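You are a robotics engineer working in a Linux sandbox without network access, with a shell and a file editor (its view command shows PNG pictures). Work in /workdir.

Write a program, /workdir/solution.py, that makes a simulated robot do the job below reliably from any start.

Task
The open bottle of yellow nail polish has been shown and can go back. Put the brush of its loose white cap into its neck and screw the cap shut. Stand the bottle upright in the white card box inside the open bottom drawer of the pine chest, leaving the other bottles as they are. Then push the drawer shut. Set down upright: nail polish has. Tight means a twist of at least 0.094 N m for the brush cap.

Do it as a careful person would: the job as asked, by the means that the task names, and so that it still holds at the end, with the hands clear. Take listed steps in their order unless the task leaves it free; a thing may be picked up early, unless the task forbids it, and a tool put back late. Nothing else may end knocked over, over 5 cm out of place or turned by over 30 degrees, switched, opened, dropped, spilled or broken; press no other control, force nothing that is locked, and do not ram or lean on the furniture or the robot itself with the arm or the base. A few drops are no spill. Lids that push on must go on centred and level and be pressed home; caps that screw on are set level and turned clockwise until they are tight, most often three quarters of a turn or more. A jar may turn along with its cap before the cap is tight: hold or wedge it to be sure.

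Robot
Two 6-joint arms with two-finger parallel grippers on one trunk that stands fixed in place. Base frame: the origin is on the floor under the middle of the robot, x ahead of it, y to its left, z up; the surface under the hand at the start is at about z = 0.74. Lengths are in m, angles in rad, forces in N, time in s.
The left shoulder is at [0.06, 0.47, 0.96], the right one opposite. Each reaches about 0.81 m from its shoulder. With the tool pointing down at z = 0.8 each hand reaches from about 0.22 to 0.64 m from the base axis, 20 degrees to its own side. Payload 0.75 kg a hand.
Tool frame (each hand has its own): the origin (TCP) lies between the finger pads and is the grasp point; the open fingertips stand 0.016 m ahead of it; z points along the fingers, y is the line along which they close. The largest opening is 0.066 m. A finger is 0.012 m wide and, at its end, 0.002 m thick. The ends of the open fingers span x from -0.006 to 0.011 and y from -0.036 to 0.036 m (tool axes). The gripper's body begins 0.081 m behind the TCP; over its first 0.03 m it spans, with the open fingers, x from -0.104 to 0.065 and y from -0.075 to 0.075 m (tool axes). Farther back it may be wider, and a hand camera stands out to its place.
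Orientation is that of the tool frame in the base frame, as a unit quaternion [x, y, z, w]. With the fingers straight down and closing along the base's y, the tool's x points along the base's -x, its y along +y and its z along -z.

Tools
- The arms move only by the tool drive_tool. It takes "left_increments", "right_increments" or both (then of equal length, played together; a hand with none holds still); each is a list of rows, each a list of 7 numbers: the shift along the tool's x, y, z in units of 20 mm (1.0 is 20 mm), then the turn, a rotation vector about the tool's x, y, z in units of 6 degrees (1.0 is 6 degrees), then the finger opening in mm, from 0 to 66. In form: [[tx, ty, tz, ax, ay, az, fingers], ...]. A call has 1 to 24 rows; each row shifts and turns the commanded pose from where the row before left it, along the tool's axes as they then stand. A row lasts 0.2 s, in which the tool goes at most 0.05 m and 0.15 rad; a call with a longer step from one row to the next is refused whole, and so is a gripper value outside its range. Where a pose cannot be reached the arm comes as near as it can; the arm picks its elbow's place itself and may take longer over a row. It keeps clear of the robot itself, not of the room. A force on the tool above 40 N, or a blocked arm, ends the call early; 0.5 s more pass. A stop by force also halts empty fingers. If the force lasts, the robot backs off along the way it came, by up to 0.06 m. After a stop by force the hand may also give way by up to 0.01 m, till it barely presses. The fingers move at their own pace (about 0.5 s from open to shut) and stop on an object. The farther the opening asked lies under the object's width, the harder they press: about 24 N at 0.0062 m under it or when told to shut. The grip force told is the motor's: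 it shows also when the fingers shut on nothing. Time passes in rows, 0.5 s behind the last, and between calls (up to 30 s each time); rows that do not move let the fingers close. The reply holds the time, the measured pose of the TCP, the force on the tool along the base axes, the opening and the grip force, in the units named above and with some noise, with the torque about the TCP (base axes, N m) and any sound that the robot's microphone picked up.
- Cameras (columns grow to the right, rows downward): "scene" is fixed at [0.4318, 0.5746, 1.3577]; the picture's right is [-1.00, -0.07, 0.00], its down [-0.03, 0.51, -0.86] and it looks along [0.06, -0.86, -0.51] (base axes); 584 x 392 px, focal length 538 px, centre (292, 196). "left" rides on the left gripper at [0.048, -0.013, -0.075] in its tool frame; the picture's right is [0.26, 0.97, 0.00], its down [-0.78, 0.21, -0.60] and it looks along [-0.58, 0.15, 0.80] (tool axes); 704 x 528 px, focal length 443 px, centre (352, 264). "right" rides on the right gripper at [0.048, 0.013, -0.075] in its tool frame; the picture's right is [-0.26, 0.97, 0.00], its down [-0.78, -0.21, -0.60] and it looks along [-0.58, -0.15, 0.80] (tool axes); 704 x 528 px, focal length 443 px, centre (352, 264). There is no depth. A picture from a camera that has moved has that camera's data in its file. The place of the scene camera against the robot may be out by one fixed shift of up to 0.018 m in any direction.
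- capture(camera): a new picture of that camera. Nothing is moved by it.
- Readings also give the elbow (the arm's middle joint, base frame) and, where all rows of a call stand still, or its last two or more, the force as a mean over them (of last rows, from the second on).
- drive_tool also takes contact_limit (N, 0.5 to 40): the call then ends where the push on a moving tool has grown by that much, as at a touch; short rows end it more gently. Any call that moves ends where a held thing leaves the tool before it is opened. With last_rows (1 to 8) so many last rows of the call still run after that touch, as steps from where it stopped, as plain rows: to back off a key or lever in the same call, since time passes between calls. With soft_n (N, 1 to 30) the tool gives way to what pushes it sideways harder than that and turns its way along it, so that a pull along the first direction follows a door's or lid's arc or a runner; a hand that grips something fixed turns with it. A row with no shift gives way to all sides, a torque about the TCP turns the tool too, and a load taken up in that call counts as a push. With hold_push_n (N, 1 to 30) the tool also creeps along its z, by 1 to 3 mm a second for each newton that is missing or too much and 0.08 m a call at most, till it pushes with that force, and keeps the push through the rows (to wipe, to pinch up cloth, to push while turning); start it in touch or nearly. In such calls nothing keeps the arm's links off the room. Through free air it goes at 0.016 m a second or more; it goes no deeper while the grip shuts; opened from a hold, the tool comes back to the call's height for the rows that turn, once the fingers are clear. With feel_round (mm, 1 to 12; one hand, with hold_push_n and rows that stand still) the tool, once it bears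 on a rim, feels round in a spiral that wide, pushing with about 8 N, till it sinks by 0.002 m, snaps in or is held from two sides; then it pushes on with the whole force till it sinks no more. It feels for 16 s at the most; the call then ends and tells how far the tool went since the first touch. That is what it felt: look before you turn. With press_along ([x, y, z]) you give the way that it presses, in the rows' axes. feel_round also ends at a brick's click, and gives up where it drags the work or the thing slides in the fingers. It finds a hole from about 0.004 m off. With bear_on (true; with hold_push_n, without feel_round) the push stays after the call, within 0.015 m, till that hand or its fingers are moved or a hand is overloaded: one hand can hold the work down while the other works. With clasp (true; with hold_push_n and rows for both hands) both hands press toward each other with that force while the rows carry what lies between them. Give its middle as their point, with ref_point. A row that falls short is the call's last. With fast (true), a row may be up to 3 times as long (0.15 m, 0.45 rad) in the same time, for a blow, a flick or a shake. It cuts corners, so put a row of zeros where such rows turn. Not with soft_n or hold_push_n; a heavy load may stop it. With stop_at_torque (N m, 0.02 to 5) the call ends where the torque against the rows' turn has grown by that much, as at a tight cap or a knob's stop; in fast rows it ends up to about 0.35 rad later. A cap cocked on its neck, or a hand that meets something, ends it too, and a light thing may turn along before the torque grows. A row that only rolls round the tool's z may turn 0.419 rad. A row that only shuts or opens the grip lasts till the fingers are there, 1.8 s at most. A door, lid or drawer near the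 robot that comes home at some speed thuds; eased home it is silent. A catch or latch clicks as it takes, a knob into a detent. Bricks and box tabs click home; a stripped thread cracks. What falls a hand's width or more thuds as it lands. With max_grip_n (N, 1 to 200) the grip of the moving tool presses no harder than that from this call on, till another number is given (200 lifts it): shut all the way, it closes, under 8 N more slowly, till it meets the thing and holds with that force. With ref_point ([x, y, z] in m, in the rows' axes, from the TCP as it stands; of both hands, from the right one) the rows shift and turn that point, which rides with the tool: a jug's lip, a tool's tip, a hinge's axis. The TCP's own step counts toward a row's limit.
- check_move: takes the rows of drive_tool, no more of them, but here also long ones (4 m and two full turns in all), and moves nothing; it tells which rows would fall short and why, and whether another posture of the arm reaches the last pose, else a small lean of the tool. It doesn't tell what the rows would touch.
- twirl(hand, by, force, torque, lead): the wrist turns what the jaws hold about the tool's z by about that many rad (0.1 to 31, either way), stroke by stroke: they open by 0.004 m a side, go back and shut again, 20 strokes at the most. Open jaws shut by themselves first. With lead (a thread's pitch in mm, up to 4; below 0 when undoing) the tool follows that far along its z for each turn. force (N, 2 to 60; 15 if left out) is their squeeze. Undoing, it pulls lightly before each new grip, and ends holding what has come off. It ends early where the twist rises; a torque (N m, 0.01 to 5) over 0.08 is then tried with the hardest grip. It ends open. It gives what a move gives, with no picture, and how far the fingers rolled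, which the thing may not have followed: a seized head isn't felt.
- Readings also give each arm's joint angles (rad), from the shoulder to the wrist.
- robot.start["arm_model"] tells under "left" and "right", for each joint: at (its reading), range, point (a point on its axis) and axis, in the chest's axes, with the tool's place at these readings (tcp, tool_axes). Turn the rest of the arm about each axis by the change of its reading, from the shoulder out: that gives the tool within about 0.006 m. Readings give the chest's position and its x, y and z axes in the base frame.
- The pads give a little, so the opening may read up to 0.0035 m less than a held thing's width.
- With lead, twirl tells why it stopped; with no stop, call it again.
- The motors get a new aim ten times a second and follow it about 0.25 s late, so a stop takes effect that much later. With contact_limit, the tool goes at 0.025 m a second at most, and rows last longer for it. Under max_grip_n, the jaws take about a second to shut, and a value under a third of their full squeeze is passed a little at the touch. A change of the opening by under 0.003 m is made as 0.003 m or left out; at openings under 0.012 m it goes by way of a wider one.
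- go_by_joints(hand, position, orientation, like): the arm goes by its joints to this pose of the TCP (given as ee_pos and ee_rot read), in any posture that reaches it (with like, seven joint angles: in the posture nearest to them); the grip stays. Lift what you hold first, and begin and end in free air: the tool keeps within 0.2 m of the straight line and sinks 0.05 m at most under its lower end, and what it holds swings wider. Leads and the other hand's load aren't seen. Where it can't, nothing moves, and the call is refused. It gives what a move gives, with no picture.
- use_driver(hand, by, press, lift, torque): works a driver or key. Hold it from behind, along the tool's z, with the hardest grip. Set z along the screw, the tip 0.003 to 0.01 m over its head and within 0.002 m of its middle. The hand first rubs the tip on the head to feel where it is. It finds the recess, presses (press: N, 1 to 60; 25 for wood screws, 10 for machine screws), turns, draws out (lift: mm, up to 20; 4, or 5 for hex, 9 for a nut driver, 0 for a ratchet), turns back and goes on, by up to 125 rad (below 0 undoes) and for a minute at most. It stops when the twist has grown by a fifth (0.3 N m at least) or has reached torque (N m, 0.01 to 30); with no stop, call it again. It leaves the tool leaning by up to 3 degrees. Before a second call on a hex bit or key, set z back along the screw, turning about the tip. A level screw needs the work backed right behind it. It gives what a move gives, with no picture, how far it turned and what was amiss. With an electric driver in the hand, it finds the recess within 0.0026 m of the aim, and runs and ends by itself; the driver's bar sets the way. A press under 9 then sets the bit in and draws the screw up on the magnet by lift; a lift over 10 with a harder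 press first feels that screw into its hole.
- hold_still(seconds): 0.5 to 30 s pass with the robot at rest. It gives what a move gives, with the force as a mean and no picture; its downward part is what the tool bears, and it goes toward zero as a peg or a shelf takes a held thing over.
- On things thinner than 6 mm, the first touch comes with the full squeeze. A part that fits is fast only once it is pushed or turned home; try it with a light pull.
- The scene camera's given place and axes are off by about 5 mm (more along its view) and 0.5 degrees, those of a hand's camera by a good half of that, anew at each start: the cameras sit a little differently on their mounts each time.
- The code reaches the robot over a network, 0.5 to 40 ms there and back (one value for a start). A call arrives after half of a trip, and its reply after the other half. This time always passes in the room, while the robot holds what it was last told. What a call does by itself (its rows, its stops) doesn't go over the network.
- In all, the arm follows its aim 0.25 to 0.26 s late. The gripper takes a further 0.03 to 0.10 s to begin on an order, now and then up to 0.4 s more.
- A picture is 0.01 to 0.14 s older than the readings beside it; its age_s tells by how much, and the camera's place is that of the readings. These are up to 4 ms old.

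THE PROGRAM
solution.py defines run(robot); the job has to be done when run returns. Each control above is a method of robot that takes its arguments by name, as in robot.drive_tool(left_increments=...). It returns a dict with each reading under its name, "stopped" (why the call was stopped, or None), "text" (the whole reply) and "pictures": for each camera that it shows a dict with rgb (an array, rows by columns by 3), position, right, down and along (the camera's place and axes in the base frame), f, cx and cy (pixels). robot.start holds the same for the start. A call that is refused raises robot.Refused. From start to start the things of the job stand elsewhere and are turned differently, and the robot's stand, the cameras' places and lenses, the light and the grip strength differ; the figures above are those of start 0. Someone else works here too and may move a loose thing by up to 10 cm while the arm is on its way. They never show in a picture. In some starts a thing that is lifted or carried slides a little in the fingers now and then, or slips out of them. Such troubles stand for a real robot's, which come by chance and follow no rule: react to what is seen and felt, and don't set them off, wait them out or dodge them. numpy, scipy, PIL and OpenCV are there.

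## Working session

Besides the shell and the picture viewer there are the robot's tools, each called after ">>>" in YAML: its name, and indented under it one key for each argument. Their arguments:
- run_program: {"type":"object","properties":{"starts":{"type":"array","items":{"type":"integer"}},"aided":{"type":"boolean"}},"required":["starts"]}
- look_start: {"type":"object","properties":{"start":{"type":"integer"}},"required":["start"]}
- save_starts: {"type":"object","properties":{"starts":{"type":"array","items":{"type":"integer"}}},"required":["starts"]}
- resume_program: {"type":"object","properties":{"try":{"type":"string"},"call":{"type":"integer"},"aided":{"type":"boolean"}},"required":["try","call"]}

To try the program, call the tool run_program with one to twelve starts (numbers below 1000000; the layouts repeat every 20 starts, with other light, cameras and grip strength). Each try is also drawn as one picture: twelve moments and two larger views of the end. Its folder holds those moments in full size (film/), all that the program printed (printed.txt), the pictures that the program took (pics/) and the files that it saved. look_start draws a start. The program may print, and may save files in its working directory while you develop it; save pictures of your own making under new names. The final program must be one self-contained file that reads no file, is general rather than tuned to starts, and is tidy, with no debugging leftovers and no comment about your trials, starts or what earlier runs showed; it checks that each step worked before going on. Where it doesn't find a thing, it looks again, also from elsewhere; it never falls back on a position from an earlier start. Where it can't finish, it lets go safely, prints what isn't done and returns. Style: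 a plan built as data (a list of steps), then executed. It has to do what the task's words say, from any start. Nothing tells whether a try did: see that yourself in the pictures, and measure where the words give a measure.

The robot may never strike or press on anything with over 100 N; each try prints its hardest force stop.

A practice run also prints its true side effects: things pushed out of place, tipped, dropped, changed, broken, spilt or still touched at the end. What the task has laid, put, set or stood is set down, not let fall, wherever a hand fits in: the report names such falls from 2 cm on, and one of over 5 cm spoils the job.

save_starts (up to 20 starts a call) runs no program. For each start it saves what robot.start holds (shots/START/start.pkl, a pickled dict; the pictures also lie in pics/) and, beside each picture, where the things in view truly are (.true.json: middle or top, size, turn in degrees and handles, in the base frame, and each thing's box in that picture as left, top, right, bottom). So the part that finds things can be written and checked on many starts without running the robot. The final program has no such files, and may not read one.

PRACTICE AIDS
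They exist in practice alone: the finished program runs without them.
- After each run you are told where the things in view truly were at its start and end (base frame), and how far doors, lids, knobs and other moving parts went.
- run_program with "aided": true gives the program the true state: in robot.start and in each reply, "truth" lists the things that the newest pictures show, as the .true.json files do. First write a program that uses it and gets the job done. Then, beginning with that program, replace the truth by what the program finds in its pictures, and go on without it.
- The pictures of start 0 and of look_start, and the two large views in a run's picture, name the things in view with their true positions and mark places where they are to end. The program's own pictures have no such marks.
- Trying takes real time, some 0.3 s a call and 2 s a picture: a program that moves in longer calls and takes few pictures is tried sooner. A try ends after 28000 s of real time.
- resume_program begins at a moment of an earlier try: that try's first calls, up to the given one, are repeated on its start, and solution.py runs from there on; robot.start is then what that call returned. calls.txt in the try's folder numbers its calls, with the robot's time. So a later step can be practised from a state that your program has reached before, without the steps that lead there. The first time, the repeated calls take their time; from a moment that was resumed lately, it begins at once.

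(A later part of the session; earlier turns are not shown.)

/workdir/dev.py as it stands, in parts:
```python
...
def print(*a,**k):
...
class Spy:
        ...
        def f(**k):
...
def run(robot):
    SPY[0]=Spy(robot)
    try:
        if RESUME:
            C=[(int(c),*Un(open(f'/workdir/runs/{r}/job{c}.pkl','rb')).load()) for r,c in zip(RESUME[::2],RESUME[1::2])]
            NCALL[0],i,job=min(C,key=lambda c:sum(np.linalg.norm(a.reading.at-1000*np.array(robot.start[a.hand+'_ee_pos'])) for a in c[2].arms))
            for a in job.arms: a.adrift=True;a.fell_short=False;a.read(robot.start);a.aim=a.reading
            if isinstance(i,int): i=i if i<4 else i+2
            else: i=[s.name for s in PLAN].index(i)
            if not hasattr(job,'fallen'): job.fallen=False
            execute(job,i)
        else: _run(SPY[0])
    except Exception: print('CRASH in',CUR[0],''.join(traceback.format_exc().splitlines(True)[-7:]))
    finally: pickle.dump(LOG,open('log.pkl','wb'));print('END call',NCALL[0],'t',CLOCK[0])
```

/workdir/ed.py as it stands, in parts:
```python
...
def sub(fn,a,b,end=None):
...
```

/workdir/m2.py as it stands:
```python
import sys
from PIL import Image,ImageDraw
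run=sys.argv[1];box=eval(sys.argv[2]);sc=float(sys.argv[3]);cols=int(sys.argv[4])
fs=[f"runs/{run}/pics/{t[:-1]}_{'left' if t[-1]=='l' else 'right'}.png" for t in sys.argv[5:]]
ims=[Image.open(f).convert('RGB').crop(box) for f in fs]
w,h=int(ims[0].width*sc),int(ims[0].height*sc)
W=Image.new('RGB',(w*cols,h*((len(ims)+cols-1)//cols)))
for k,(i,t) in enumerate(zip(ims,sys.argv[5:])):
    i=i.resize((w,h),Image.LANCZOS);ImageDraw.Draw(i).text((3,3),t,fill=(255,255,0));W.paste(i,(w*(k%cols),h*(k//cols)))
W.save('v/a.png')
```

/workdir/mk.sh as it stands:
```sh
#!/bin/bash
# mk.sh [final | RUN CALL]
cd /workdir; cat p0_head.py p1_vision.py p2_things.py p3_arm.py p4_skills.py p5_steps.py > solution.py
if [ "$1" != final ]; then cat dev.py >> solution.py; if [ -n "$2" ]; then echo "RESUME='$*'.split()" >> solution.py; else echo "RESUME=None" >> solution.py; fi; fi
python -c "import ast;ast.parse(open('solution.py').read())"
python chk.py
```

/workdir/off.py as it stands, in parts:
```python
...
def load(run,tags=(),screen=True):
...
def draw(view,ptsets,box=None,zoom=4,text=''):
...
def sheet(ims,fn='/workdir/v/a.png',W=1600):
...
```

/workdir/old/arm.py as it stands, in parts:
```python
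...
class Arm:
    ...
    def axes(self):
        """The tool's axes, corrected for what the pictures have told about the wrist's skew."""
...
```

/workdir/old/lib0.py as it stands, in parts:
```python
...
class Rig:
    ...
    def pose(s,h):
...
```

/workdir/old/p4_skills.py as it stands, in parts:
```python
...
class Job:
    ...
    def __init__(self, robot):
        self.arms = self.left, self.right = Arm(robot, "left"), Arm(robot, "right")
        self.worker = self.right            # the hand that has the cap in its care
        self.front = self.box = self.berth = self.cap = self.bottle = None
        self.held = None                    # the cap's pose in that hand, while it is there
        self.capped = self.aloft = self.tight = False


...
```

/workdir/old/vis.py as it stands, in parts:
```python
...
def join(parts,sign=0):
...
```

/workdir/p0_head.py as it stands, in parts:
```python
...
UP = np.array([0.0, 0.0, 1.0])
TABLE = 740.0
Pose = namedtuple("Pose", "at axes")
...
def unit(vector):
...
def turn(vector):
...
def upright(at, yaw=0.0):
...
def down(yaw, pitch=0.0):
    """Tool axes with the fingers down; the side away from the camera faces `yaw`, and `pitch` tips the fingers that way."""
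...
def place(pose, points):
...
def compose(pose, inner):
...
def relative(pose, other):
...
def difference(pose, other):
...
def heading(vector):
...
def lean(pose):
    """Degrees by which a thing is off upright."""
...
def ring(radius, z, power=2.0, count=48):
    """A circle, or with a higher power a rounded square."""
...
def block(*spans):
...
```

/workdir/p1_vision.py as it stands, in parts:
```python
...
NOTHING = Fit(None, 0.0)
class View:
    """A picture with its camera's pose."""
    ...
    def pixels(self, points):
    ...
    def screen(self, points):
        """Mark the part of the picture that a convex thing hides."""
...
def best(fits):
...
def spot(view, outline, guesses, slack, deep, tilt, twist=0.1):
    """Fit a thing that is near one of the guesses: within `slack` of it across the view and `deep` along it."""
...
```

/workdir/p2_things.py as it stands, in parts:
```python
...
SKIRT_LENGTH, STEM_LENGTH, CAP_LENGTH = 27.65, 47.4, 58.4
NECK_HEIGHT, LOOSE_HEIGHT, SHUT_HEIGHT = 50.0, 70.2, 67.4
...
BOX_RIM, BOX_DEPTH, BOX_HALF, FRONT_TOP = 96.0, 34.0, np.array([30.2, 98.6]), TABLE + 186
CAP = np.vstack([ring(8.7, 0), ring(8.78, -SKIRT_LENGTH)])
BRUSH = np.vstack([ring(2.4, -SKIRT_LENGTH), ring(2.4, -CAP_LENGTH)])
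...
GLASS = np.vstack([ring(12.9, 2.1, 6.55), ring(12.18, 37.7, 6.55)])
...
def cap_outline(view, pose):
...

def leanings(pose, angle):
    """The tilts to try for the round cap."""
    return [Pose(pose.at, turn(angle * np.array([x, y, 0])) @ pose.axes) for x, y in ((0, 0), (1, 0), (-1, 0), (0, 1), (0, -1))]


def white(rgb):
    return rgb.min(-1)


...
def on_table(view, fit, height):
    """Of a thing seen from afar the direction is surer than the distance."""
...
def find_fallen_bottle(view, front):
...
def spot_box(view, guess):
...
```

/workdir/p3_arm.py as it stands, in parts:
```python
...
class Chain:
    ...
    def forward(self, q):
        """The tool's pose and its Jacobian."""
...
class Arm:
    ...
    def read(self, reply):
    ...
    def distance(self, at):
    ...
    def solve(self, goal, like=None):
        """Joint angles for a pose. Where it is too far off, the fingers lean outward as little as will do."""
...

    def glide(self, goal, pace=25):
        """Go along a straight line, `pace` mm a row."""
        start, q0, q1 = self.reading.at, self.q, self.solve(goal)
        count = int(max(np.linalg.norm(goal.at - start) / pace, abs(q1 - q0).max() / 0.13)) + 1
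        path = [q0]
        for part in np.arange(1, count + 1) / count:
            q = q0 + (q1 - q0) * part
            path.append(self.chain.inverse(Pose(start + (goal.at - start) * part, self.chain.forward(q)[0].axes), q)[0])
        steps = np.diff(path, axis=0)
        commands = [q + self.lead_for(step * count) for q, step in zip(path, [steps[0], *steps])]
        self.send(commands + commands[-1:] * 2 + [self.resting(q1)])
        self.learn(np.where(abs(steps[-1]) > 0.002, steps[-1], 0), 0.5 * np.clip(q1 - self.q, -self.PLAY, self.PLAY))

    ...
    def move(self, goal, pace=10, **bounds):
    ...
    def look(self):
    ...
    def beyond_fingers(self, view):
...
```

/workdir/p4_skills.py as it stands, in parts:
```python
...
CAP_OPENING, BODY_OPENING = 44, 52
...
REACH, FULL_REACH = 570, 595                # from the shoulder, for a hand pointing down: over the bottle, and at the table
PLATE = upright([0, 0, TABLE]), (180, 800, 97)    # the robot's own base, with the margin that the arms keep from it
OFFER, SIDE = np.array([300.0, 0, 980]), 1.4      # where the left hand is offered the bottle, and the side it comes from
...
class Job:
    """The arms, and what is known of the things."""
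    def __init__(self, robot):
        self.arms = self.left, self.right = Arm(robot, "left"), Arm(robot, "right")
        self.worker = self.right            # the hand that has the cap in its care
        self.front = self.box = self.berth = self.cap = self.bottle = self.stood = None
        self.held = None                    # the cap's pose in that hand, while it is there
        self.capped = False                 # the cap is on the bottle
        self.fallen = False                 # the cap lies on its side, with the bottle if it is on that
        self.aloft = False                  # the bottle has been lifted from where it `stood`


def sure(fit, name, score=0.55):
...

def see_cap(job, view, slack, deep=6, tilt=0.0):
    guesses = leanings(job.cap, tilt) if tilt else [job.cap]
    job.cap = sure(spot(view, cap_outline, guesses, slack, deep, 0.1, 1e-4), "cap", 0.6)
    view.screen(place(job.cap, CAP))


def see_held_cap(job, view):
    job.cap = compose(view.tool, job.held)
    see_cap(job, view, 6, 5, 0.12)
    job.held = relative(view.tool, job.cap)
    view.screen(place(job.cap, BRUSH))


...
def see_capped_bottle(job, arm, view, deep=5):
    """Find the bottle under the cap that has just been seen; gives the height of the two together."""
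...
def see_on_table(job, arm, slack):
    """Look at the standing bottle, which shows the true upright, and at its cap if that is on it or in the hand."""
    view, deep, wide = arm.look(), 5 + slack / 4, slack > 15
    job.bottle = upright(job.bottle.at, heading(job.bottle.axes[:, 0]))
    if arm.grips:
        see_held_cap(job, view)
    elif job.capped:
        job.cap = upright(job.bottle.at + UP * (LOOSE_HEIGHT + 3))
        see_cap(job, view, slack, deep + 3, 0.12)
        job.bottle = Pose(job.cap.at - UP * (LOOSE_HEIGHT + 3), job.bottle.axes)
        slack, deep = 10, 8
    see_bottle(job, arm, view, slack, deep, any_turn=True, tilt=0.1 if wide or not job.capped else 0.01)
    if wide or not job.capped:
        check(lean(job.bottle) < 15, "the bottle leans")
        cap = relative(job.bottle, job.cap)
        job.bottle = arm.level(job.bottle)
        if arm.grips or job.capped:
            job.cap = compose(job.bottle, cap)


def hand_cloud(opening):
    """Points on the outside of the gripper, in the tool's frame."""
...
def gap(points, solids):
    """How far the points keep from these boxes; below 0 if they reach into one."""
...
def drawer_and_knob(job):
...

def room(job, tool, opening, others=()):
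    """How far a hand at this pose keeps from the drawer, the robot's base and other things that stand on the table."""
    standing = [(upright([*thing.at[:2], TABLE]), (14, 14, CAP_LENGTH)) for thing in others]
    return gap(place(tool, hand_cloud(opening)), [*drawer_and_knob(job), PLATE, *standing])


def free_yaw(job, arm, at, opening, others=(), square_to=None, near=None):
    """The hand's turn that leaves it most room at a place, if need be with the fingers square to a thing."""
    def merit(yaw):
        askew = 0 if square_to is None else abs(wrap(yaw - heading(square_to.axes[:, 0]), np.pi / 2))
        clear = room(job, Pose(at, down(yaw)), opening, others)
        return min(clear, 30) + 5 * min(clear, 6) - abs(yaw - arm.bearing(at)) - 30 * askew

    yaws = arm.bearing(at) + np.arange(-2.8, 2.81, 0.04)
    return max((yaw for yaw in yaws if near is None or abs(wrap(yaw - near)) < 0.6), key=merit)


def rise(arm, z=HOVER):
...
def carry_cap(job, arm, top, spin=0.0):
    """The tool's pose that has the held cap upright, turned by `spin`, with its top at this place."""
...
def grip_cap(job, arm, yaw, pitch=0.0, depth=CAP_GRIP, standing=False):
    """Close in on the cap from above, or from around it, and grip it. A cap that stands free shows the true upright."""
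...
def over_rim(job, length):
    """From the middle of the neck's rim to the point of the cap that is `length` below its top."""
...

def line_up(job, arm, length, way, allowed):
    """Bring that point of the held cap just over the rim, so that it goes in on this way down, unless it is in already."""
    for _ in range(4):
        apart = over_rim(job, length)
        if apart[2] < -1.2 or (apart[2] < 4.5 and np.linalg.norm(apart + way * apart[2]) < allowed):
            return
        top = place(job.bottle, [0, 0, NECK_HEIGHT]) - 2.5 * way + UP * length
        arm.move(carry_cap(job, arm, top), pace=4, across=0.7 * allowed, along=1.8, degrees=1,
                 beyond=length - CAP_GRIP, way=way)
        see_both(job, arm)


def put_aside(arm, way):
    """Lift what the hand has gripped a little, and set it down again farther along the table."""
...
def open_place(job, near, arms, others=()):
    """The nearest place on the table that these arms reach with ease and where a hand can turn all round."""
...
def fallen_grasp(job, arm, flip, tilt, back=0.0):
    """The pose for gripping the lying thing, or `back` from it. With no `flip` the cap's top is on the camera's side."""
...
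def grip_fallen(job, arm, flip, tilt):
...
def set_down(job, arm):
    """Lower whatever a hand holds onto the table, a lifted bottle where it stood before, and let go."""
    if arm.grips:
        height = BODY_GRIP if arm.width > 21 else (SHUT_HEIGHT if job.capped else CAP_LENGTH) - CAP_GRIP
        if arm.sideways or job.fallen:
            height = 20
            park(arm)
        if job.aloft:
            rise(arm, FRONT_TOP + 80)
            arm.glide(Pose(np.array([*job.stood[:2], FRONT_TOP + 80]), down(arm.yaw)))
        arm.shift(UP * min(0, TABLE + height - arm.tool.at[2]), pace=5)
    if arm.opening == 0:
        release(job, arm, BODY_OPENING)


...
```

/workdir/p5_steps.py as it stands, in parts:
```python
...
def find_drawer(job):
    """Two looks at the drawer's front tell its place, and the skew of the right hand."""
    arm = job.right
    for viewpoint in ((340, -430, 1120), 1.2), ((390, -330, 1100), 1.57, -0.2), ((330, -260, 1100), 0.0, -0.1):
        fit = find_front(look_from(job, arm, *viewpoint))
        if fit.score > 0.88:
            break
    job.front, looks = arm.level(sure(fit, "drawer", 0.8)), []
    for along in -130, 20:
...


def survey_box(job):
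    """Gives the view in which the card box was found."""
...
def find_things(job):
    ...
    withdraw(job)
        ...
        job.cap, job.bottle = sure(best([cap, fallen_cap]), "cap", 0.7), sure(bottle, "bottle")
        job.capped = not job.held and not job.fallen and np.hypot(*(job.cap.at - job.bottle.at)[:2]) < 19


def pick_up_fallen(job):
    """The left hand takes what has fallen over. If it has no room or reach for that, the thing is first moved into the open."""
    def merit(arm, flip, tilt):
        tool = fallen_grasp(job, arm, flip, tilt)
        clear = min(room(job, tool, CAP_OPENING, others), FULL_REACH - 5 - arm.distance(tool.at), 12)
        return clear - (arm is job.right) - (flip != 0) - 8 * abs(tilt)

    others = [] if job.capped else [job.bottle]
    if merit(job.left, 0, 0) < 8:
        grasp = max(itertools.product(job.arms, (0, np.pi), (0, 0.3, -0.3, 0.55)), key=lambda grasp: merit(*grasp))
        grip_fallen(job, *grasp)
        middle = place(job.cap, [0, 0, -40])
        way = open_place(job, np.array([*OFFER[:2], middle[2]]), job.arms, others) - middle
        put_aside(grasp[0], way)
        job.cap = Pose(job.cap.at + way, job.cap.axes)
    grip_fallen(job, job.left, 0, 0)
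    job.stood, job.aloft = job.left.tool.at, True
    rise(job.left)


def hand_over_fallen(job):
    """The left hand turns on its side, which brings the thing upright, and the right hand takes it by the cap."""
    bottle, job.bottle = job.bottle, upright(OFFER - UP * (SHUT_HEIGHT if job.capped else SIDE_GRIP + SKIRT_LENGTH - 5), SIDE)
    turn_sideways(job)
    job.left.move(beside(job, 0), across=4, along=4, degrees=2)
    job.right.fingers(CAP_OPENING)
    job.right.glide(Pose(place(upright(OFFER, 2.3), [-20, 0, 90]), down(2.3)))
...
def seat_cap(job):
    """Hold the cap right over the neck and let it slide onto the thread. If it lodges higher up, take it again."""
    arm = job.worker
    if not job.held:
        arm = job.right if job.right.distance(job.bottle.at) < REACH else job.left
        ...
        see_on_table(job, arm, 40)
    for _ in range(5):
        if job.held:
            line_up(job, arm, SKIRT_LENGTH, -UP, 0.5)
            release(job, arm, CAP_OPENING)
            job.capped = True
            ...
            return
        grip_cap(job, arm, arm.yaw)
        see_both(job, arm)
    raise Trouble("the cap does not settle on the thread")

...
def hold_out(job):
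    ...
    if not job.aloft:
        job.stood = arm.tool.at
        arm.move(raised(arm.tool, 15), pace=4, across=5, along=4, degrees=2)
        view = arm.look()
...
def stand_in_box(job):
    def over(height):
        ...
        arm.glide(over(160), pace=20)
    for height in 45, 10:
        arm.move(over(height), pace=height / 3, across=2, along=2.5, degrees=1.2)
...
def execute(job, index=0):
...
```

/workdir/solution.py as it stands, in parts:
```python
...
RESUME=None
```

View /workdir/v/a.png

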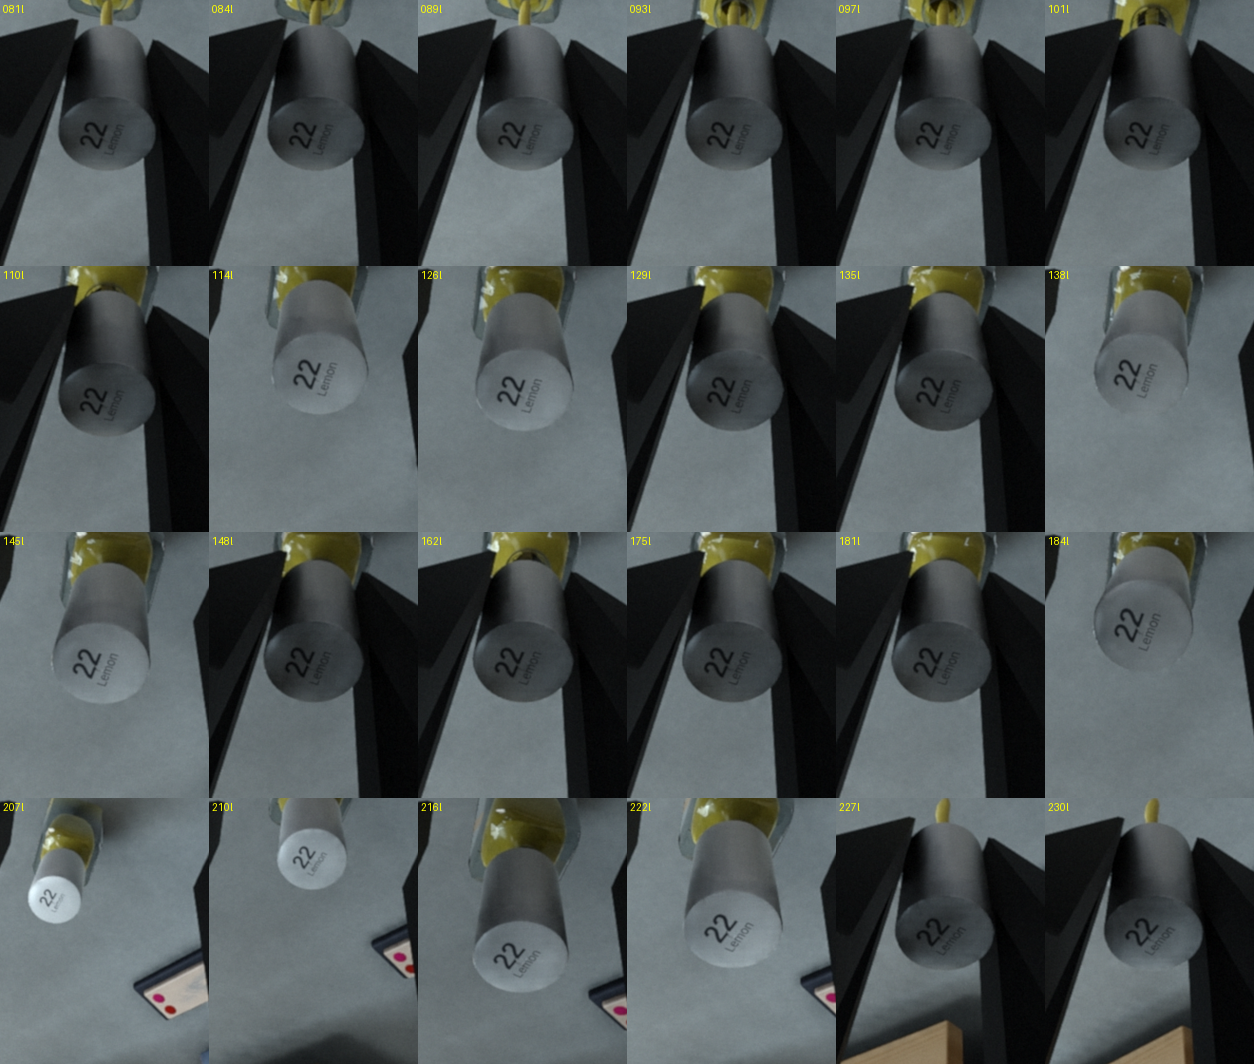

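```bash
cd /workdir && cat off.py | head -60; cat > g1.py <<'EOF'
import pickle,glob,sys,numpy as np
np.set_printoptions(precision=2,suppress=True,linewidth=200)
def truth(T,name):
    o=[o for o in T or [] if o['name']==name and 'centre' in o and o['size'][2]<0.06 and (o['centre'][0]<460e-3 and abs(o['centre'][1])<0.3 and o['centre'][2]<.8 or o['centre'][2]>.86 or o['centre'][0]<.42 and abs(o['centre'][1])<0.3)]
    return o[0] if o else None
A=[]
for d in sorted(glob.glob('runs/03[179]_*')):
    L=pickle.load(open(d+'/log.pkl','rb'));E=[];drops=[]
    prev=None
    for e in L:
        if not e['tag'].startswith(('seat','insert')): prev=None;continue
        F={f[0]:f for f in e['fits']};B=truth(e['truth'],'nail polish bottle');C=truth(e['truth'],'brush cap')
        if 'cap' not in F or 'bottle' not in F or not B or not C: continue
        (ca,cx),(ba,bx)=F['cap'][1],F['bottle'][1]
        cam=(e['pos']-e['tcp'])*[1,1,0];cam/=np.linalg.norm(cam);R=np.array([cam,np.cross([0,0,1],cam)])
        m=ca+cx@[0,0,-29.2]-(ba+bx@[0,0,25]);t=1000*(np.array(C['centre'])-B['centre'])
        gate=ca+cx@[0,0,-27.65]-(ba+bx@[0,0,50])
        if e['width']<20:
            if t[2]<45: E.append(np.r_[R@(m-t),(m-t)[2]])
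            prev=(R@gate,gate[2])
        elif prev is not None:
            drops.append('[%.1f %.1f h%.1f]->%s'%(*prev[0],prev[1],'ok' if C['centre'][2]<.7835 else 'L(%.0f %.0f)'%tuple(np.degrees(R@cx[:,2]))));prev=None
    if E: print(d[5:],e['hand'][0] if 0 else [e['hand'][0] for e in L if e['tag'].startswith('seat')][:1],len(E),np.mean(E,0),' '.join(drops));A.append(np.mean(E,0))
print(np.mean(A,0),np.std(A,0))
EOF
python g1.py
```

```text
# offline helpers
import pickle,json,sys
for f in('p0_head.py','p1_vision.py','p2_things.py'): exec(open('/workdir/'+f).read())
np.set_printoptions(precision=2,suppress=True,linewidth=200)
def load(run,tags=(),screen=True):
    out=[]
    for e in pickle.load(open(f'/workdir/runs/{run}/log.pkl','rb')):
        if not tags or any(e['tag'].startswith(t) for t in tags):
            if isinstance(e['pic']['rgb'],bytes): e['pic']['rgb']=cv2.imdecode(np.frombuffer(e['pic']['rgb'],np.uint8),1)
            v=View(e['pic']);v.camera=Pose(e['pos'],e['axes']);v.tag=e['tag'];v.truth=e['truth'];v.tool=Pose(e['tcp'],e['tool']);v.width=e['width'];v.e=e;v.raw=e['pic']['rgb'];v.run=run
            if screen:
                for c in finger_clouds(v.width): v.screen(place(v.tool,c))
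            out.append(v)
    return out
def truth(T,name):
    o=[o for o in T or [] if o['name']==name and 'centre' in o and o['centre'][0]<450e-3 and abs(o['centre'][1])<0.3]
    return o[0] if o else None
def draw(view,ptsets,box=None,zoom=4,text=''):
    if box is None: allp=np.vstack(ptsets);box=np.r_[allp.min(0)-12,allp.max(0)+12].astype(int)
    x0,y0,x1,y1=box; x0=int(np.clip(x0,0,690));y0=int(np.clip(y0,0,510));x1=max(x1,x0+10);y1=max(y1,y0+10)
    im=cv2.resize(view.raw[y0:y1,x0:x1],None,fx=zoom,fy=zoom,interpolation=cv2.INTER_CUBIC if zoom>=1 else cv2.INTER_AREA).copy()
    for P,col in zip(ptsets,[(255,0,0),(0,255,0),(0,80,255),(255,0,255)]*9):
        for p in np.clip(P,-3000,3000): cv2.circle(im,(int(((p[0]-x0+.5)*zoom-.5)*8),int(((p[1]-y0+.5)*zoom-.5)*8)),6,col,-1,cv2.LINE_AA,3)
    cv2.putText(im,text,(2,12),0,0.45,(0,0,0),3);cv2.putText(im,text,(2,12),0,0.45,(255,255,0),1)
    return im
def sheet(ims,fn='/workdir/v/a.png',W=1600):
    rows=[];cur=[];w=0
    for im in ims:
        if w+im.shape[1]>W and cur: rows.append(cur);cur=[];w=0
        cur.append(im);w+=im.shape[1]
    rows.append(cur)
    out=np.zeros((sum(max(i.shape[0] for i in r) for r in rows),max(W,max(i.shape[1] for i in ims)),3),np.uint8);y=0
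    for r in rows:
        x=0
        for i in r: out[y:y+i.shape[0],x:x+i.shape[1]]=i;x+=i.shape[1]
        y+=max(i.shape[0] for i in r)
    cv2.imwrite(fn,out[...,::-1])
031_start105 ['l'] 3 [ 0.07 -0.14  0.11] [0.1 -0.4 h3.4]->ok
031_start109 ['r'] 3 [-0.02  0.04  0.12] [0.2 -0.2 h2.0]->ok
031_start120 ['r'] 10 [0.08 0.09 0.78] [-0.2 0.0 h3.3]->L(-7 -3) [-0.2 -0.2 h3.7]->L(-4 -4) [0.2 0.0 h2.3]->L(6 -0) [0.1 0.3 h3.4]->ok
031_start121 ['r'] 3 [0.19 0.06 0.52] [-0.2 -0.0 h2.4]->ok
031_start124 ['r'] 4 [ 0.14 -0.1   0.86] [-0.1 -0.0 h1.2]->ok
031_start126 ['r'] 11 [ 0.42 -0.18  0.86] [-0.1 -0.3 h1.0]->L(-4 -3) [-0.1 -0.3 h2.3]->L(-2 -2) [0.3 -0.1 h2.5]->ok
031_start127 ['r'] 2 [0.06 0.03 0.57] [-0.0 0.4 h1.9]->ok
031_start131 ['r'] 2 [ 0.18 -0.06  0.45] [0.3 -0.1 h3.0]->ok
031_start132 ['r'] 5 [0.55 0.05 0.82] [0.0 0.1 h2.9]->L(3 -10) [-0.1 0.1 h3.3]->ok
031_start134 ['r'] 2 [0.44 0.1  0.22] [0.2 0.1 h2.4]->ok
031_start137 ['r'] 10 [-0.09  0.09  0.15] [-0.3 -0.3 h3.5]->L(-6 -2) [-0.4 -0.2 h3.2]->L(-3 -1) [-0.1 -0.3 h2.2]->ok
031_start138 ['r'] 17 [0.37 0.11 0.52] [-0.4 0.2 h0.8]->L(-4 2) [0.1 0.4 h2.9]->L(1 6) [-0.3 -0.3 h3.1]->L(-4 -1) [-0.3 0.0 h3.0]->L(-1 -0) [-0.3 0.2 h2.5]->L(-4 0) [0.2 -0.3 h0.8]->ok
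037_start140 ['r'] 3 [0.02 0.69 0.49] [0.3 -0.2 h2.3]->ok
037_start141 ['r'] 2 [-0.21 -0.    0.25] [-0.4 0.0 h2.0]->ok
037_start142 ['l'] 2 [-0.39 -0.18 -0.4 ] [-0.4 0.1 h2.4]->ok
037_start143 ['r'] 3 [-0.19 -0.26 -0.35] [-0.3 0.0 h2.2]->ok
037_start146 ['r'] 2 [ 0.29 -0.06  0.22] [0.2 0.3 h2.9]->ok
037_start148 ['r'] 2 [-0.31  0.19 -0.78] [-0.2 0.1 h1.4]->ok
037_start150 ['r'] 2 [-0.53 -0.14  0.21] [-0.0 -0.0 h0.5]->ok
037_start153 ['r'] 2 [-1.42 -0.14 -0.53] [-0.0 0.2 h2.0]->ok
037_start155 ['r'] 2 [ 0.14  0.15 -0.  ] [0.1 -0.2 h3.0]->ok
037_start156 ['l'] 2 [-0.27 -0.18 -0.58] [-0.2 -0.2 h1.4]->ok
037_start158 ['r'] 3 [ 0.11 -0.01  0.11] [-0.4 0.1 h1.5]->ok
037_start159 ['r'] 4 [ 0.22 -0.02  0.42] [0.0 -0.0 h2.9]->ok
039_start202 ['l'] 5 [-0.58 -0.37 -0.8 ] [-0.5 0.4 h3.1]->ok
039_start203 ['r'] 8 [-0.16  0.09  0.62] [0.1 0.1 h2.8]->L(7 1) [-0.3 0.1 h2.0]->ok
039_start206 ['r'] 16 [-0.32 -0.13 -0.18] [0.3 -0.1 h3.2]->L(6 -3) [-0.0 -0.1 h3.0]->L(9 -2) [0.2 -0.3 h2.7]->L(7 -4) [0.2 0.0 h2.3]->ok
[-0.04 -0.01  0.17] [0.4  0.19 0.48]
```

```bash
cd /workdir && ls runs/038_start203/pics | grep png | tr '\n' ' ' | sed 's/_right.png/r/g; s/_left.png/l/g' | cut -c220-; echo; python - <<'EOF'
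import json,glob
for f in sorted(glob.glob('runs/038_start203/pics/*.json')):
    n=int(f.split('/')[-1][:3])
    if 370<n<520:
        j=json.load(open(f));print(f.split('/')[-1][:5],[round(1000*x) for x in j['position']],j['along'])
EOF
```

```text
278l 281l 287l 302r 306r 310r 315r 321r 332r 338r 345r 356r 363r 372r 375r 378r 381r 384r 391l 397r 405r 408r 411r 414r 417r 424l 430r 433r 447r 451r 465r 478r 504l 507l 511l 532r 538l 541l 546l 561r 565r 570r 574r 583r 591r 601r 611r 618r 625r 632r 637r 640r 643r 646r 651r 654r 657r 660r 

372_r [289, -207, 1126] [0.119, 0.457, -0.8815]
375_r [233, -137, 1095] [0.4502, 0.1832, -0.8739]
378_r [361, -128, 1072] [-0.3685, 0.458, -0.8089]
381_r [290, -360, 1144] [0.1199, 0.3708, -0.921]
384_r [282, -84, 1075] [0.1279, 0.5426, -0.8303]
391_l [288, 252, 1109] [0.1439, -0.3941, -0.9078]
397_r [330, -188, 933] [0.7239, 0.2784, -0.6312]
405_r [295, -204, 1128] [0.079, 0.4326, -0.8981]
408_r [237, -134, 1097] [0.4133, 0.1589, -0.8966]
411_r [364, -125, 1072] [-0.4062, 0.4333, -0.8046]
414_r [293, -358, 1144] [0.0808, 0.3519, -0.9325]
417_r [283, -84, 1078] [0.0877, 0.5219, -0.8485]
424_l [288, 252, 1110] [0.1453, -0.397, -0.9062]
430_r [335, -168, 934] [0.6997, 0.2486, -0.6698]
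433_r [334, -185, 875] [0.7278, 0.2206, -0.6493]
447_r [291, -208, 1129] [0.1177, 0.4561, -0.8821]
451_r [410, -166, 947] [-0.3957, -0.0242, -0.9181]
465_r [446, -152, 899] [-0.4973, -0.0921, -0.8627]
478_r [448, -157, 861] [-0.4732, -0.0747, -0.8778]
504_l [303, 34, 938] [-0.3775, -0.4513, -0.8086]
507_l [303, 30, 886] [-0.422, -0.3562, -0.8337]
511_l [306, 28, 859] [-0.4058, -0.3532, -0.8429]
```

```bash
cd /workdir && python m2.py 038_start203 "(0,0,704,528)" 0.56 4 372r 378r 384r 391l 397r 405r 430r 433r 447r 451r 478r 643r
```

```text
(no output)
```

View /workdir/v/a.png

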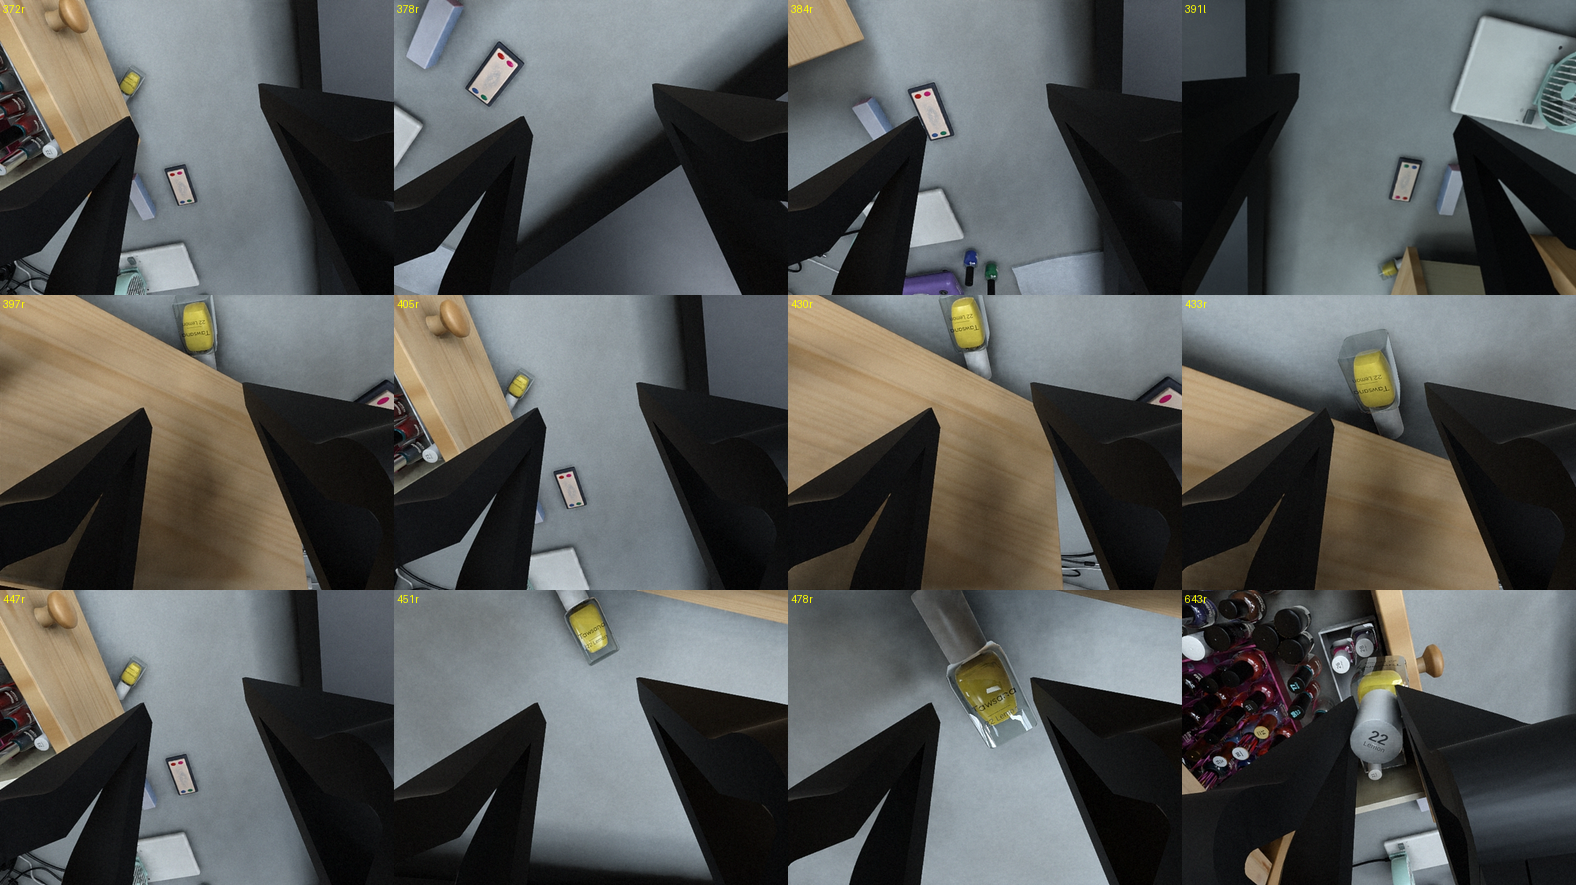

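```bash
cd /workdir && cat > g2.py <<'EOF'
import pickle,json,sys
for f in('p0_head.py','p1_vision.py','p2_things.py','p3_arm.py','p4_skills.py'): exec(open('/workdir/'+f).read())
np.set_printoptions(precision=1,suppress=True,linewidth=200)
def pic(run,t):
    b=f"runs/{run}/pics/{t[:-1]}_{'left' if t[-1]=='l' else 'right'}";j=json.load(open(b+'.json'));j['rgb']=cv2.imread(b+'.png')[...,::-1].copy();return j
class R: start=pickle.load(open('shots/3/start.pkl','rb'));Refused=Exception
job=Job(R);job.capped=True
if __name__=='__main__':
    print(pic('038_start203','372r').keys())
    for t in '372r','405r','447r':
        v=View(pic('038_start203',t));fr=upright([427,-248,926]);f=find_fallen_bottle(v,fr);print(t,f.score,f.pose.at,np.degrees(heading(f.pose.axes[:,2])),place(f.pose,[0,0,-49]))
    v=View(pic('038_start203','372r'));job.front=fr;job.cap=find_fallen_bottle(v,fr).pose
    for flip in 0,np.pi:
        print([(t,round(room(job,fallen_grasp(job,job.right,flip,t),CAP_OPENING))) for t in np.arange(-1.2,1.25,.15).round(2).tolist()])
EOF
python g2.py
```

```text
dict_keys(['position', 'right', 'down', 'along', 'f', 'cx', 'cy', 'age_s', 'rgb'])
372r 0.6770884990692139 [ 436.1 -122.4  753. ] 35.49438816308342 [ 396.3 -150.9  754.6]
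405r 0.7411869366963705 [ 437.5 -121.1  753. ] 35.94247352933071 [ 397.8 -149.9  753.8]
447r 0.7912624677022299 [ 435.9 -121.7  753. ] 36.570646949146145 [ 396.6 -150.9  754.9]
[(-1.2, 6), (-1.05, 17), (-0.9, 17), (-0.75, 16), (-0.6, 14), (-0.45, 6), (-0.3, -10), (-0.15, -25), (-0.0, -37), (0.15, -52), (0.3, -62), (0.45, -71), (0.6, -84), (0.75, -98), (0.9, -99), (1.05, -97), (1.2, -98)]
[(-1.2, 30), (-1.05, 36), (-0.9, 29), (-0.75, 23), (-0.6, 2), (-0.45, -22), (-0.3, -32), (-0.15, -40), (-0.0, -45), (0.15, -51), (0.3, -65), (0.45, -78), (0.6, -90), (0.75, -97), (0.9, -100), (1.05, -99), (1.2, -98)]
```

```bash
cd /workdir && cat > g3.py <<'EOF'
from g2 import *
from off import draw,sheet
import time
def brute(v,at):
    G=[Pose(at+turn(np.array([x,y,0]))@UP*27,turn(np.array([x,y,0]))) for x,y in block(*[np.arange(-.45,.46,.15)]*2)]
    return best(spot(v,cap_outline,[g],5,6,.1,1e-4) for g in G)
ims=[]
for run,ts in ('038_start202',['114l','138l','184l','266l']),('038_start206',['069r','087r','102r','118r','142r','174r','184r']):
    for t in ts:
        j=pic(run,t);v=View(j);v.raw=j['rgb']
        s=1 if t[-1]=='r' else -1
        tcp=v.camera.at+unit(v.camera.axes[:,2]*.8+v.camera.axes[:,1]*.05)*0
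        # tool frame from nominal mount
        M=np.array([[-.26*s,.97,0],[-.78,-.21*s,-.6],[-.58,-.15*s,.8]]).T;M=Rotation.from_matrix(M).as_matrix()
        A=v.camera.axes@M.T;tcp=v.camera.at-A@[48,13*s,-75]
        f=brute(v,tcp-UP*20)
        print(run,t,'%.2f'%f.score,'top-tcp',f.pose.at-tcp,'lean %.0f'%lean(f.pose))
        ims.append(draw(v,[v.pixels(cap_outline(v,f.pose)[0])],(230,60,470,340),1.3,t+' %.2f'%f.score))
sheet(ims)
EOF
python g3.py
```

```text
038_start202 114l 0.76 top-tcp [-3.55  3.61 12.17] lean 6
038_start202 138l 0.69 top-tcp [-4.2   0.24 11.7 ] lean 7
038_start202 184l 0.76 top-tcp [-6.9   4.58 14.19] lean 9
038_start202 266l 0.69 top-tcp [-5.29  6.52 13.22] lean 9
038_start206 069r 0.82 top-tcp [6.8  3.34 9.46] lean 3
038_start206 087r 0.84 top-tcp [6.93 3.36 9.29] lean 3
038_start206 102r 0.78 top-tcp [ 6.26  3.21 10.19] lean 4
038_start206 118r 0.87 top-tcp [6.88 3.31 9.33] lean 3
038_start206 142r 0.72 top-tcp [11.29  1.13  7.31] lean 13
038_start206 174r 0.34 top-tcp [ 2.53  6.19 15.47] lean 12
038_start206 184r 0.40 top-tcp [10.47  0.18 -2.34] lean 25
```

View /workdir/v/a.png

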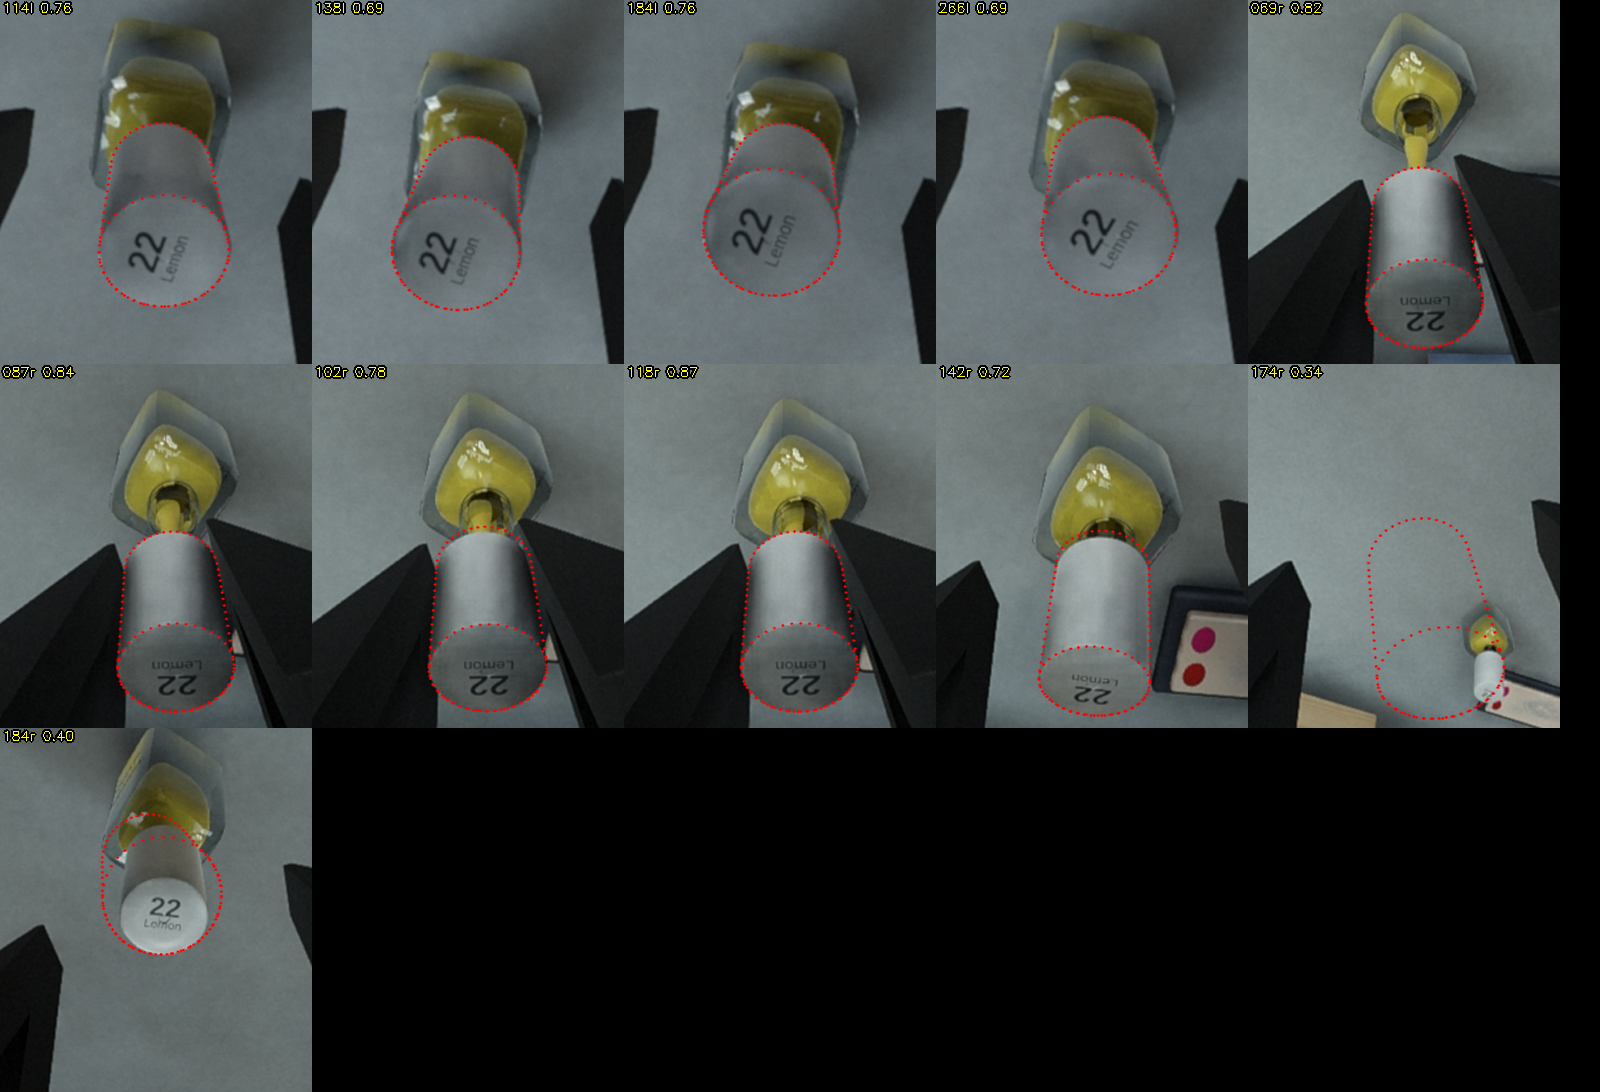

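```bash
cd /workdir && mkdir -p old/v38 && cp p*.py dev.py old/v38/ && cat > e.py <<'EOF'
from ed import *
sub('p2_things.py','def leanings(pose, angle):','''def leanings(pose, angle, length=0.0):
    """The tilts to try for a thing, about the point `length` down its axis."""
    pivot, tilts = place(pose, -UP * length), turn(np.vstack([np.zeros(3), ring(angle, 0, count=6)]))
    return [Pose(pivot + tilt @ (pose.at - pivot), tilt @ pose.axes) for tilt in tilts]


''','def white(')
sub('p4_skills.py','def see_cap(','''def see_cap(job, view, slack, deep=6, tilt=0.0, slides=(0,)):
    fit = NOTHING
    for slid in slides:
        guess = compose(job.cap, upright(-UP * slid))
        guesses = leanings(guess, tilt, SKIRT_LENGTH) if tilt else [guess]
        fit = best([fit, spot(view, cap_outline, guesses, slack, deep, 0.1, 1e-4)])
        if fit.score > 0.8:
            break
    job.cap = sure(fit, "cap", 0.6)
    view.screen(place(job.cap, CAP))


def see_held_cap(job, view):
    """The cap may have slid or turned in the fingers since it was last seen."""
    job.cap = compose(view.tool, job.held)
    see_cap(job, view, 6, 5, 0.12, slides=(0, 8, 16))
''','    job.held = relative(view.tool, job.cap)\n    view.screen(place(job.cap, BRUSH))')
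sub('p4_skills.py','see_cap(job, view, slack, deep + 3, 0.12)','see_cap(job, view, slack, deep + 3, 0.15)')
sub('p4_skills.py','def room(','''def room(job, tool, opening, others=()):
    """How far a hand at this pose keeps from the drawer, the robot's base and other things, and its body from the table."""
    standing = [(upright([*thing.at[:2], TABLE]), (14, 14, CAP_LENGTH)) for thing in others]
    cloud = hand_cloud(opening)
    points = place(tool, cloud)
    return min(gap(points, [*drawer_and_knob(job), PLATE, *standing]), points[cloud[:, 2] < -50, 2].min() - TABLE)


''','def free_yaw')
sub('p4_skills.py','def line_up(','''def line_up(job, arm, length, way, allowed, aside=0.0):
    """Bring that point of the held cap just over the rim, so that it goes in on this way down, unless it is in already."""
    for _ in range(4):
        apart = over_rim(job, length) - aside
        if apart[2] < -1.2 or (apart[2] < 4.5 and np.linalg.norm(apart + way * apart[2]) < allowed):
            return
        top = place(job.bottle, [0, 0, NECK_HEIGHT]) + aside - 2.5 * way + UP * length
''','        arm.move(carry_cap(job, arm, top), pace=4')
sub('p4_skills.py','''self.front = self.box = self.berth = self.cap = self.bottle = self.stood = None''','''self.front = self.box = self.berth = self.cap = self.bottle = None''')
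sub('p4_skills.py','''# the bottle has been lifted from where it `stood`''','''# the bottle has been lifted off the table''')
sub('p4_skills.py','''a lifted bottle where it stood before, and let go''','''a lifted bottle at an open place, and let go''')
sub('p4_skills.py','''            arm.glide(Pose(np.array([*job.stood[:2], FRONT_TOP + 80]), down(arm.yaw)))
''','''            at = open_place(job, np.array([*OFFER[:2], TABLE]), [arm])
            arm.glide(Pose(np.array([*at[:2], FRONT_TOP + 80]), down(arm.yaw)))
''')
sub('p5_steps.py',"        job.stood = arm.tool.at\n","")
sub('p5_steps.py','''np.hypot(*(job.cap.at - job.bottle.at)[:2]) < 19''','''np.hypot(*(job.cap.at - job.bottle.at)[:2]) < 25''')
sub('p5_steps.py','def pick_up_fallen(','''def pick_up_fallen(job):
    """The left hand takes what has fallen over. If it has no room or reach for that, the thing is first moved into the open."""
    def merit(arm, flip, tilt):
        tool = fallen_grasp(job, arm, flip, tilt)
        clear = min(room(job, tool, CAP_OPENING, others), FULL_REACH - 5 - arm.distance(tool.at), 12)
        return clear - (arm is job.right) - (flip != 0) - 8 * abs(tilt) - 100 * (not arm.reaches(tool))

    others, in_the_open = [] if job.capped else [job.bottle], False
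    for _ in range(3):
        if in_the_open or merit(job.left, 0, 0) > 8:
            break
        grasps = itertools.product(job.arms, (0, np.pi), np.arange(-0.75, 0.61, 0.15))
        arm, flip, tilt = max(grasps, key=lambda grasp: merit(*grasp))
        grip_fallen(job, arm, flip, tilt)
        middle = place(job.cap, [0, 0, -40])
        way = open_place(job, np.array([*OFFER[:2], middle[2]]), job.arms, others) - middle
        part = max((part for part in np.linspace(0, 1, 11)
                    if room(job, Pose(arm.tool.at + way * part, arm.tool.axes), CAP_OPENING) > 3), default=0.3)
        put_aside(arm, way * part)
        job.cap, in_the_open = Pose(job.cap.at + way * part, job.cap.axes), part == 1
    grip_fallen(job, job.left, 0, 0)
    job.aloft = True
    rise(job.left)


''','def hand_over_fallen')
sub('p3_arm.py','''    def glide(self''','''    def reaches(self, goal):
        with suppress(Trouble):
            return np.linalg.norm(difference(self.chain.forward(self.solve(goal))[0], goal)[3:]) < 0.2
        return False

    def glide(self''')
sub('p5_steps.py','''If it lodges higher up, take it again."""
    arm = job.worker
''','''

    If it lodges on the rim, it leans to the side it was off to: take it again and aim a little the other way.
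    """
    arm, aside = job.worker, np.zeros(3)
''')
sub('p5_steps.py','onto the thread. \n','onto the thread.\n')
sub('p5_steps.py','''    for _ in range(5):
        if job.held:
            line_up(job, arm, SKIRT_LENGTH, -UP, 0.5)
''','''    for _ in range(6):
        if job.held:
            line_up(job, arm, SKIRT_LENGTH, -UP, 0.45, aside)
''')
sub('p5_steps.py','''            return
        grip_cap(job, arm, arm.yaw)
        see_both''','''            return
        aside = 0.5 * aside - 0.35 * unit(job.cap.axes[:, 2] * [1, 1, 0])
        grip_cap(job, arm, arm.yaw)
        see_both''')
sub('p5_steps.py','''    arm = job.right
    rise(arm, over(160).at[2])
''','''    def box_is_below():
        arm.glide(over(160), pace=20)
        view = arm.look()
        see_held_cap(job, view)
        arm.beyond_fingers(view).screen(place(job.cap, GLASS - UP * SHUT_HEIGHT))
        fit = on_table(view, spot_box(view, job.box), BOX_RIM)
        return fit.score > 0.5 and np.linalg.norm(fit.pose.at - job.box.at) < 12

    arm = job.right
    rise(arm, over(160).at[2])
    if not box_is_below():
        in_drawer = relative(job.front, job.box)
        find_drawer(job)
        job.box = compose(job.front, in_drawer)
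        if not box_is_below():
            survey_box(job)
            arm.glide(over(160), pace=20)
''','    for height in 45, 10:')
sub('dev.py','''        if RESUME:
''','''        if RESUME and RESUME[0]=='fresh':
            class R: start=pickle.load(open(f'/workdir/shots/{RESUME[1]}/start.pkl','rb'))
            job=Job(R)
            for a in job.arms: a.robot=SPY[0];a.read(robot.start);a.aim=a.reading
            execute(job)
        elif RESUME:
''')
EOF
python e.py && ./mk.sh && cat > g4.py <<'EOF'
from off import *
exec(open('p3_arm.py').read());exec(open('p4_skills.py').read())
import time
class J: pass
V=load('039_start206',screen=False);job=J()
f=V[52].e['fits'][0];job.held=relative(V[52].tool,Pose(*f[1]));h=job.held
for v in V[53:57]:
    job.held=h;t=time.time();see_held_cap(job,v);print(v.tag,job.held.at,lean(job.cap),'%.1fs'%(time.time()-t),see_capped_bottle(job,type('A',(),{'beyond_fingers':lambda s,v:v})(),v))
EOF
python g4.py; cat runs/03[179]_*/dev.txt | awk '/^== /{s=$2} /^   cap /&&s!=3{print $2}' | sort | uniq -c | head -22 | awk '{printf "%s:%s ",$2,$1}'; echo; cat runs/03[79]_*/dev.txt | awk '/^== /{s=$2} /^   box /&&s==16{if($2>m)m=$2} /^END/{printf "%s ",m;m=0}'
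```

```text
hold_out.53 [ 0.86 -0.02  3.55] 1.0196435809576823 0.6s 67.05174128666052
hold_out.54 [ 0.32 -0.15  3.81] 0.406796122784313 0.5s 66.64772178620527
hold_out.55 [-0.01 -0.24  4.43] 0.8493650606520488 1.0s 65.85799811373968
hold_out.56 [ 0.3  -0.15  3.82] 0.28743609148792 0.6s 67.04386699137581
0.26:1 0.40:2 0.43:1 0.45:1 0.56:1 0.57:1 0.58:1 0.61:1 0.63:1 0.65:2 0.66:1 0.67:1 0.69:1 0.70:2 0.71:2 0.73:2 0.74:4 0.75:4 0.76:4 0.77:3 0.78:13 0.79:9 
0.77 0.61 0.77 0.77 0.77 0.81 0.74 0.75 0.83 0.71 0.80 0.78 0.73 0.76 0 
```

>>> save_starts:
  starts: [203]

```text
shots/203: start.pkl, pics/000_scene.true.json, pics/000_right.true.json, pics/000_left.true.json
```

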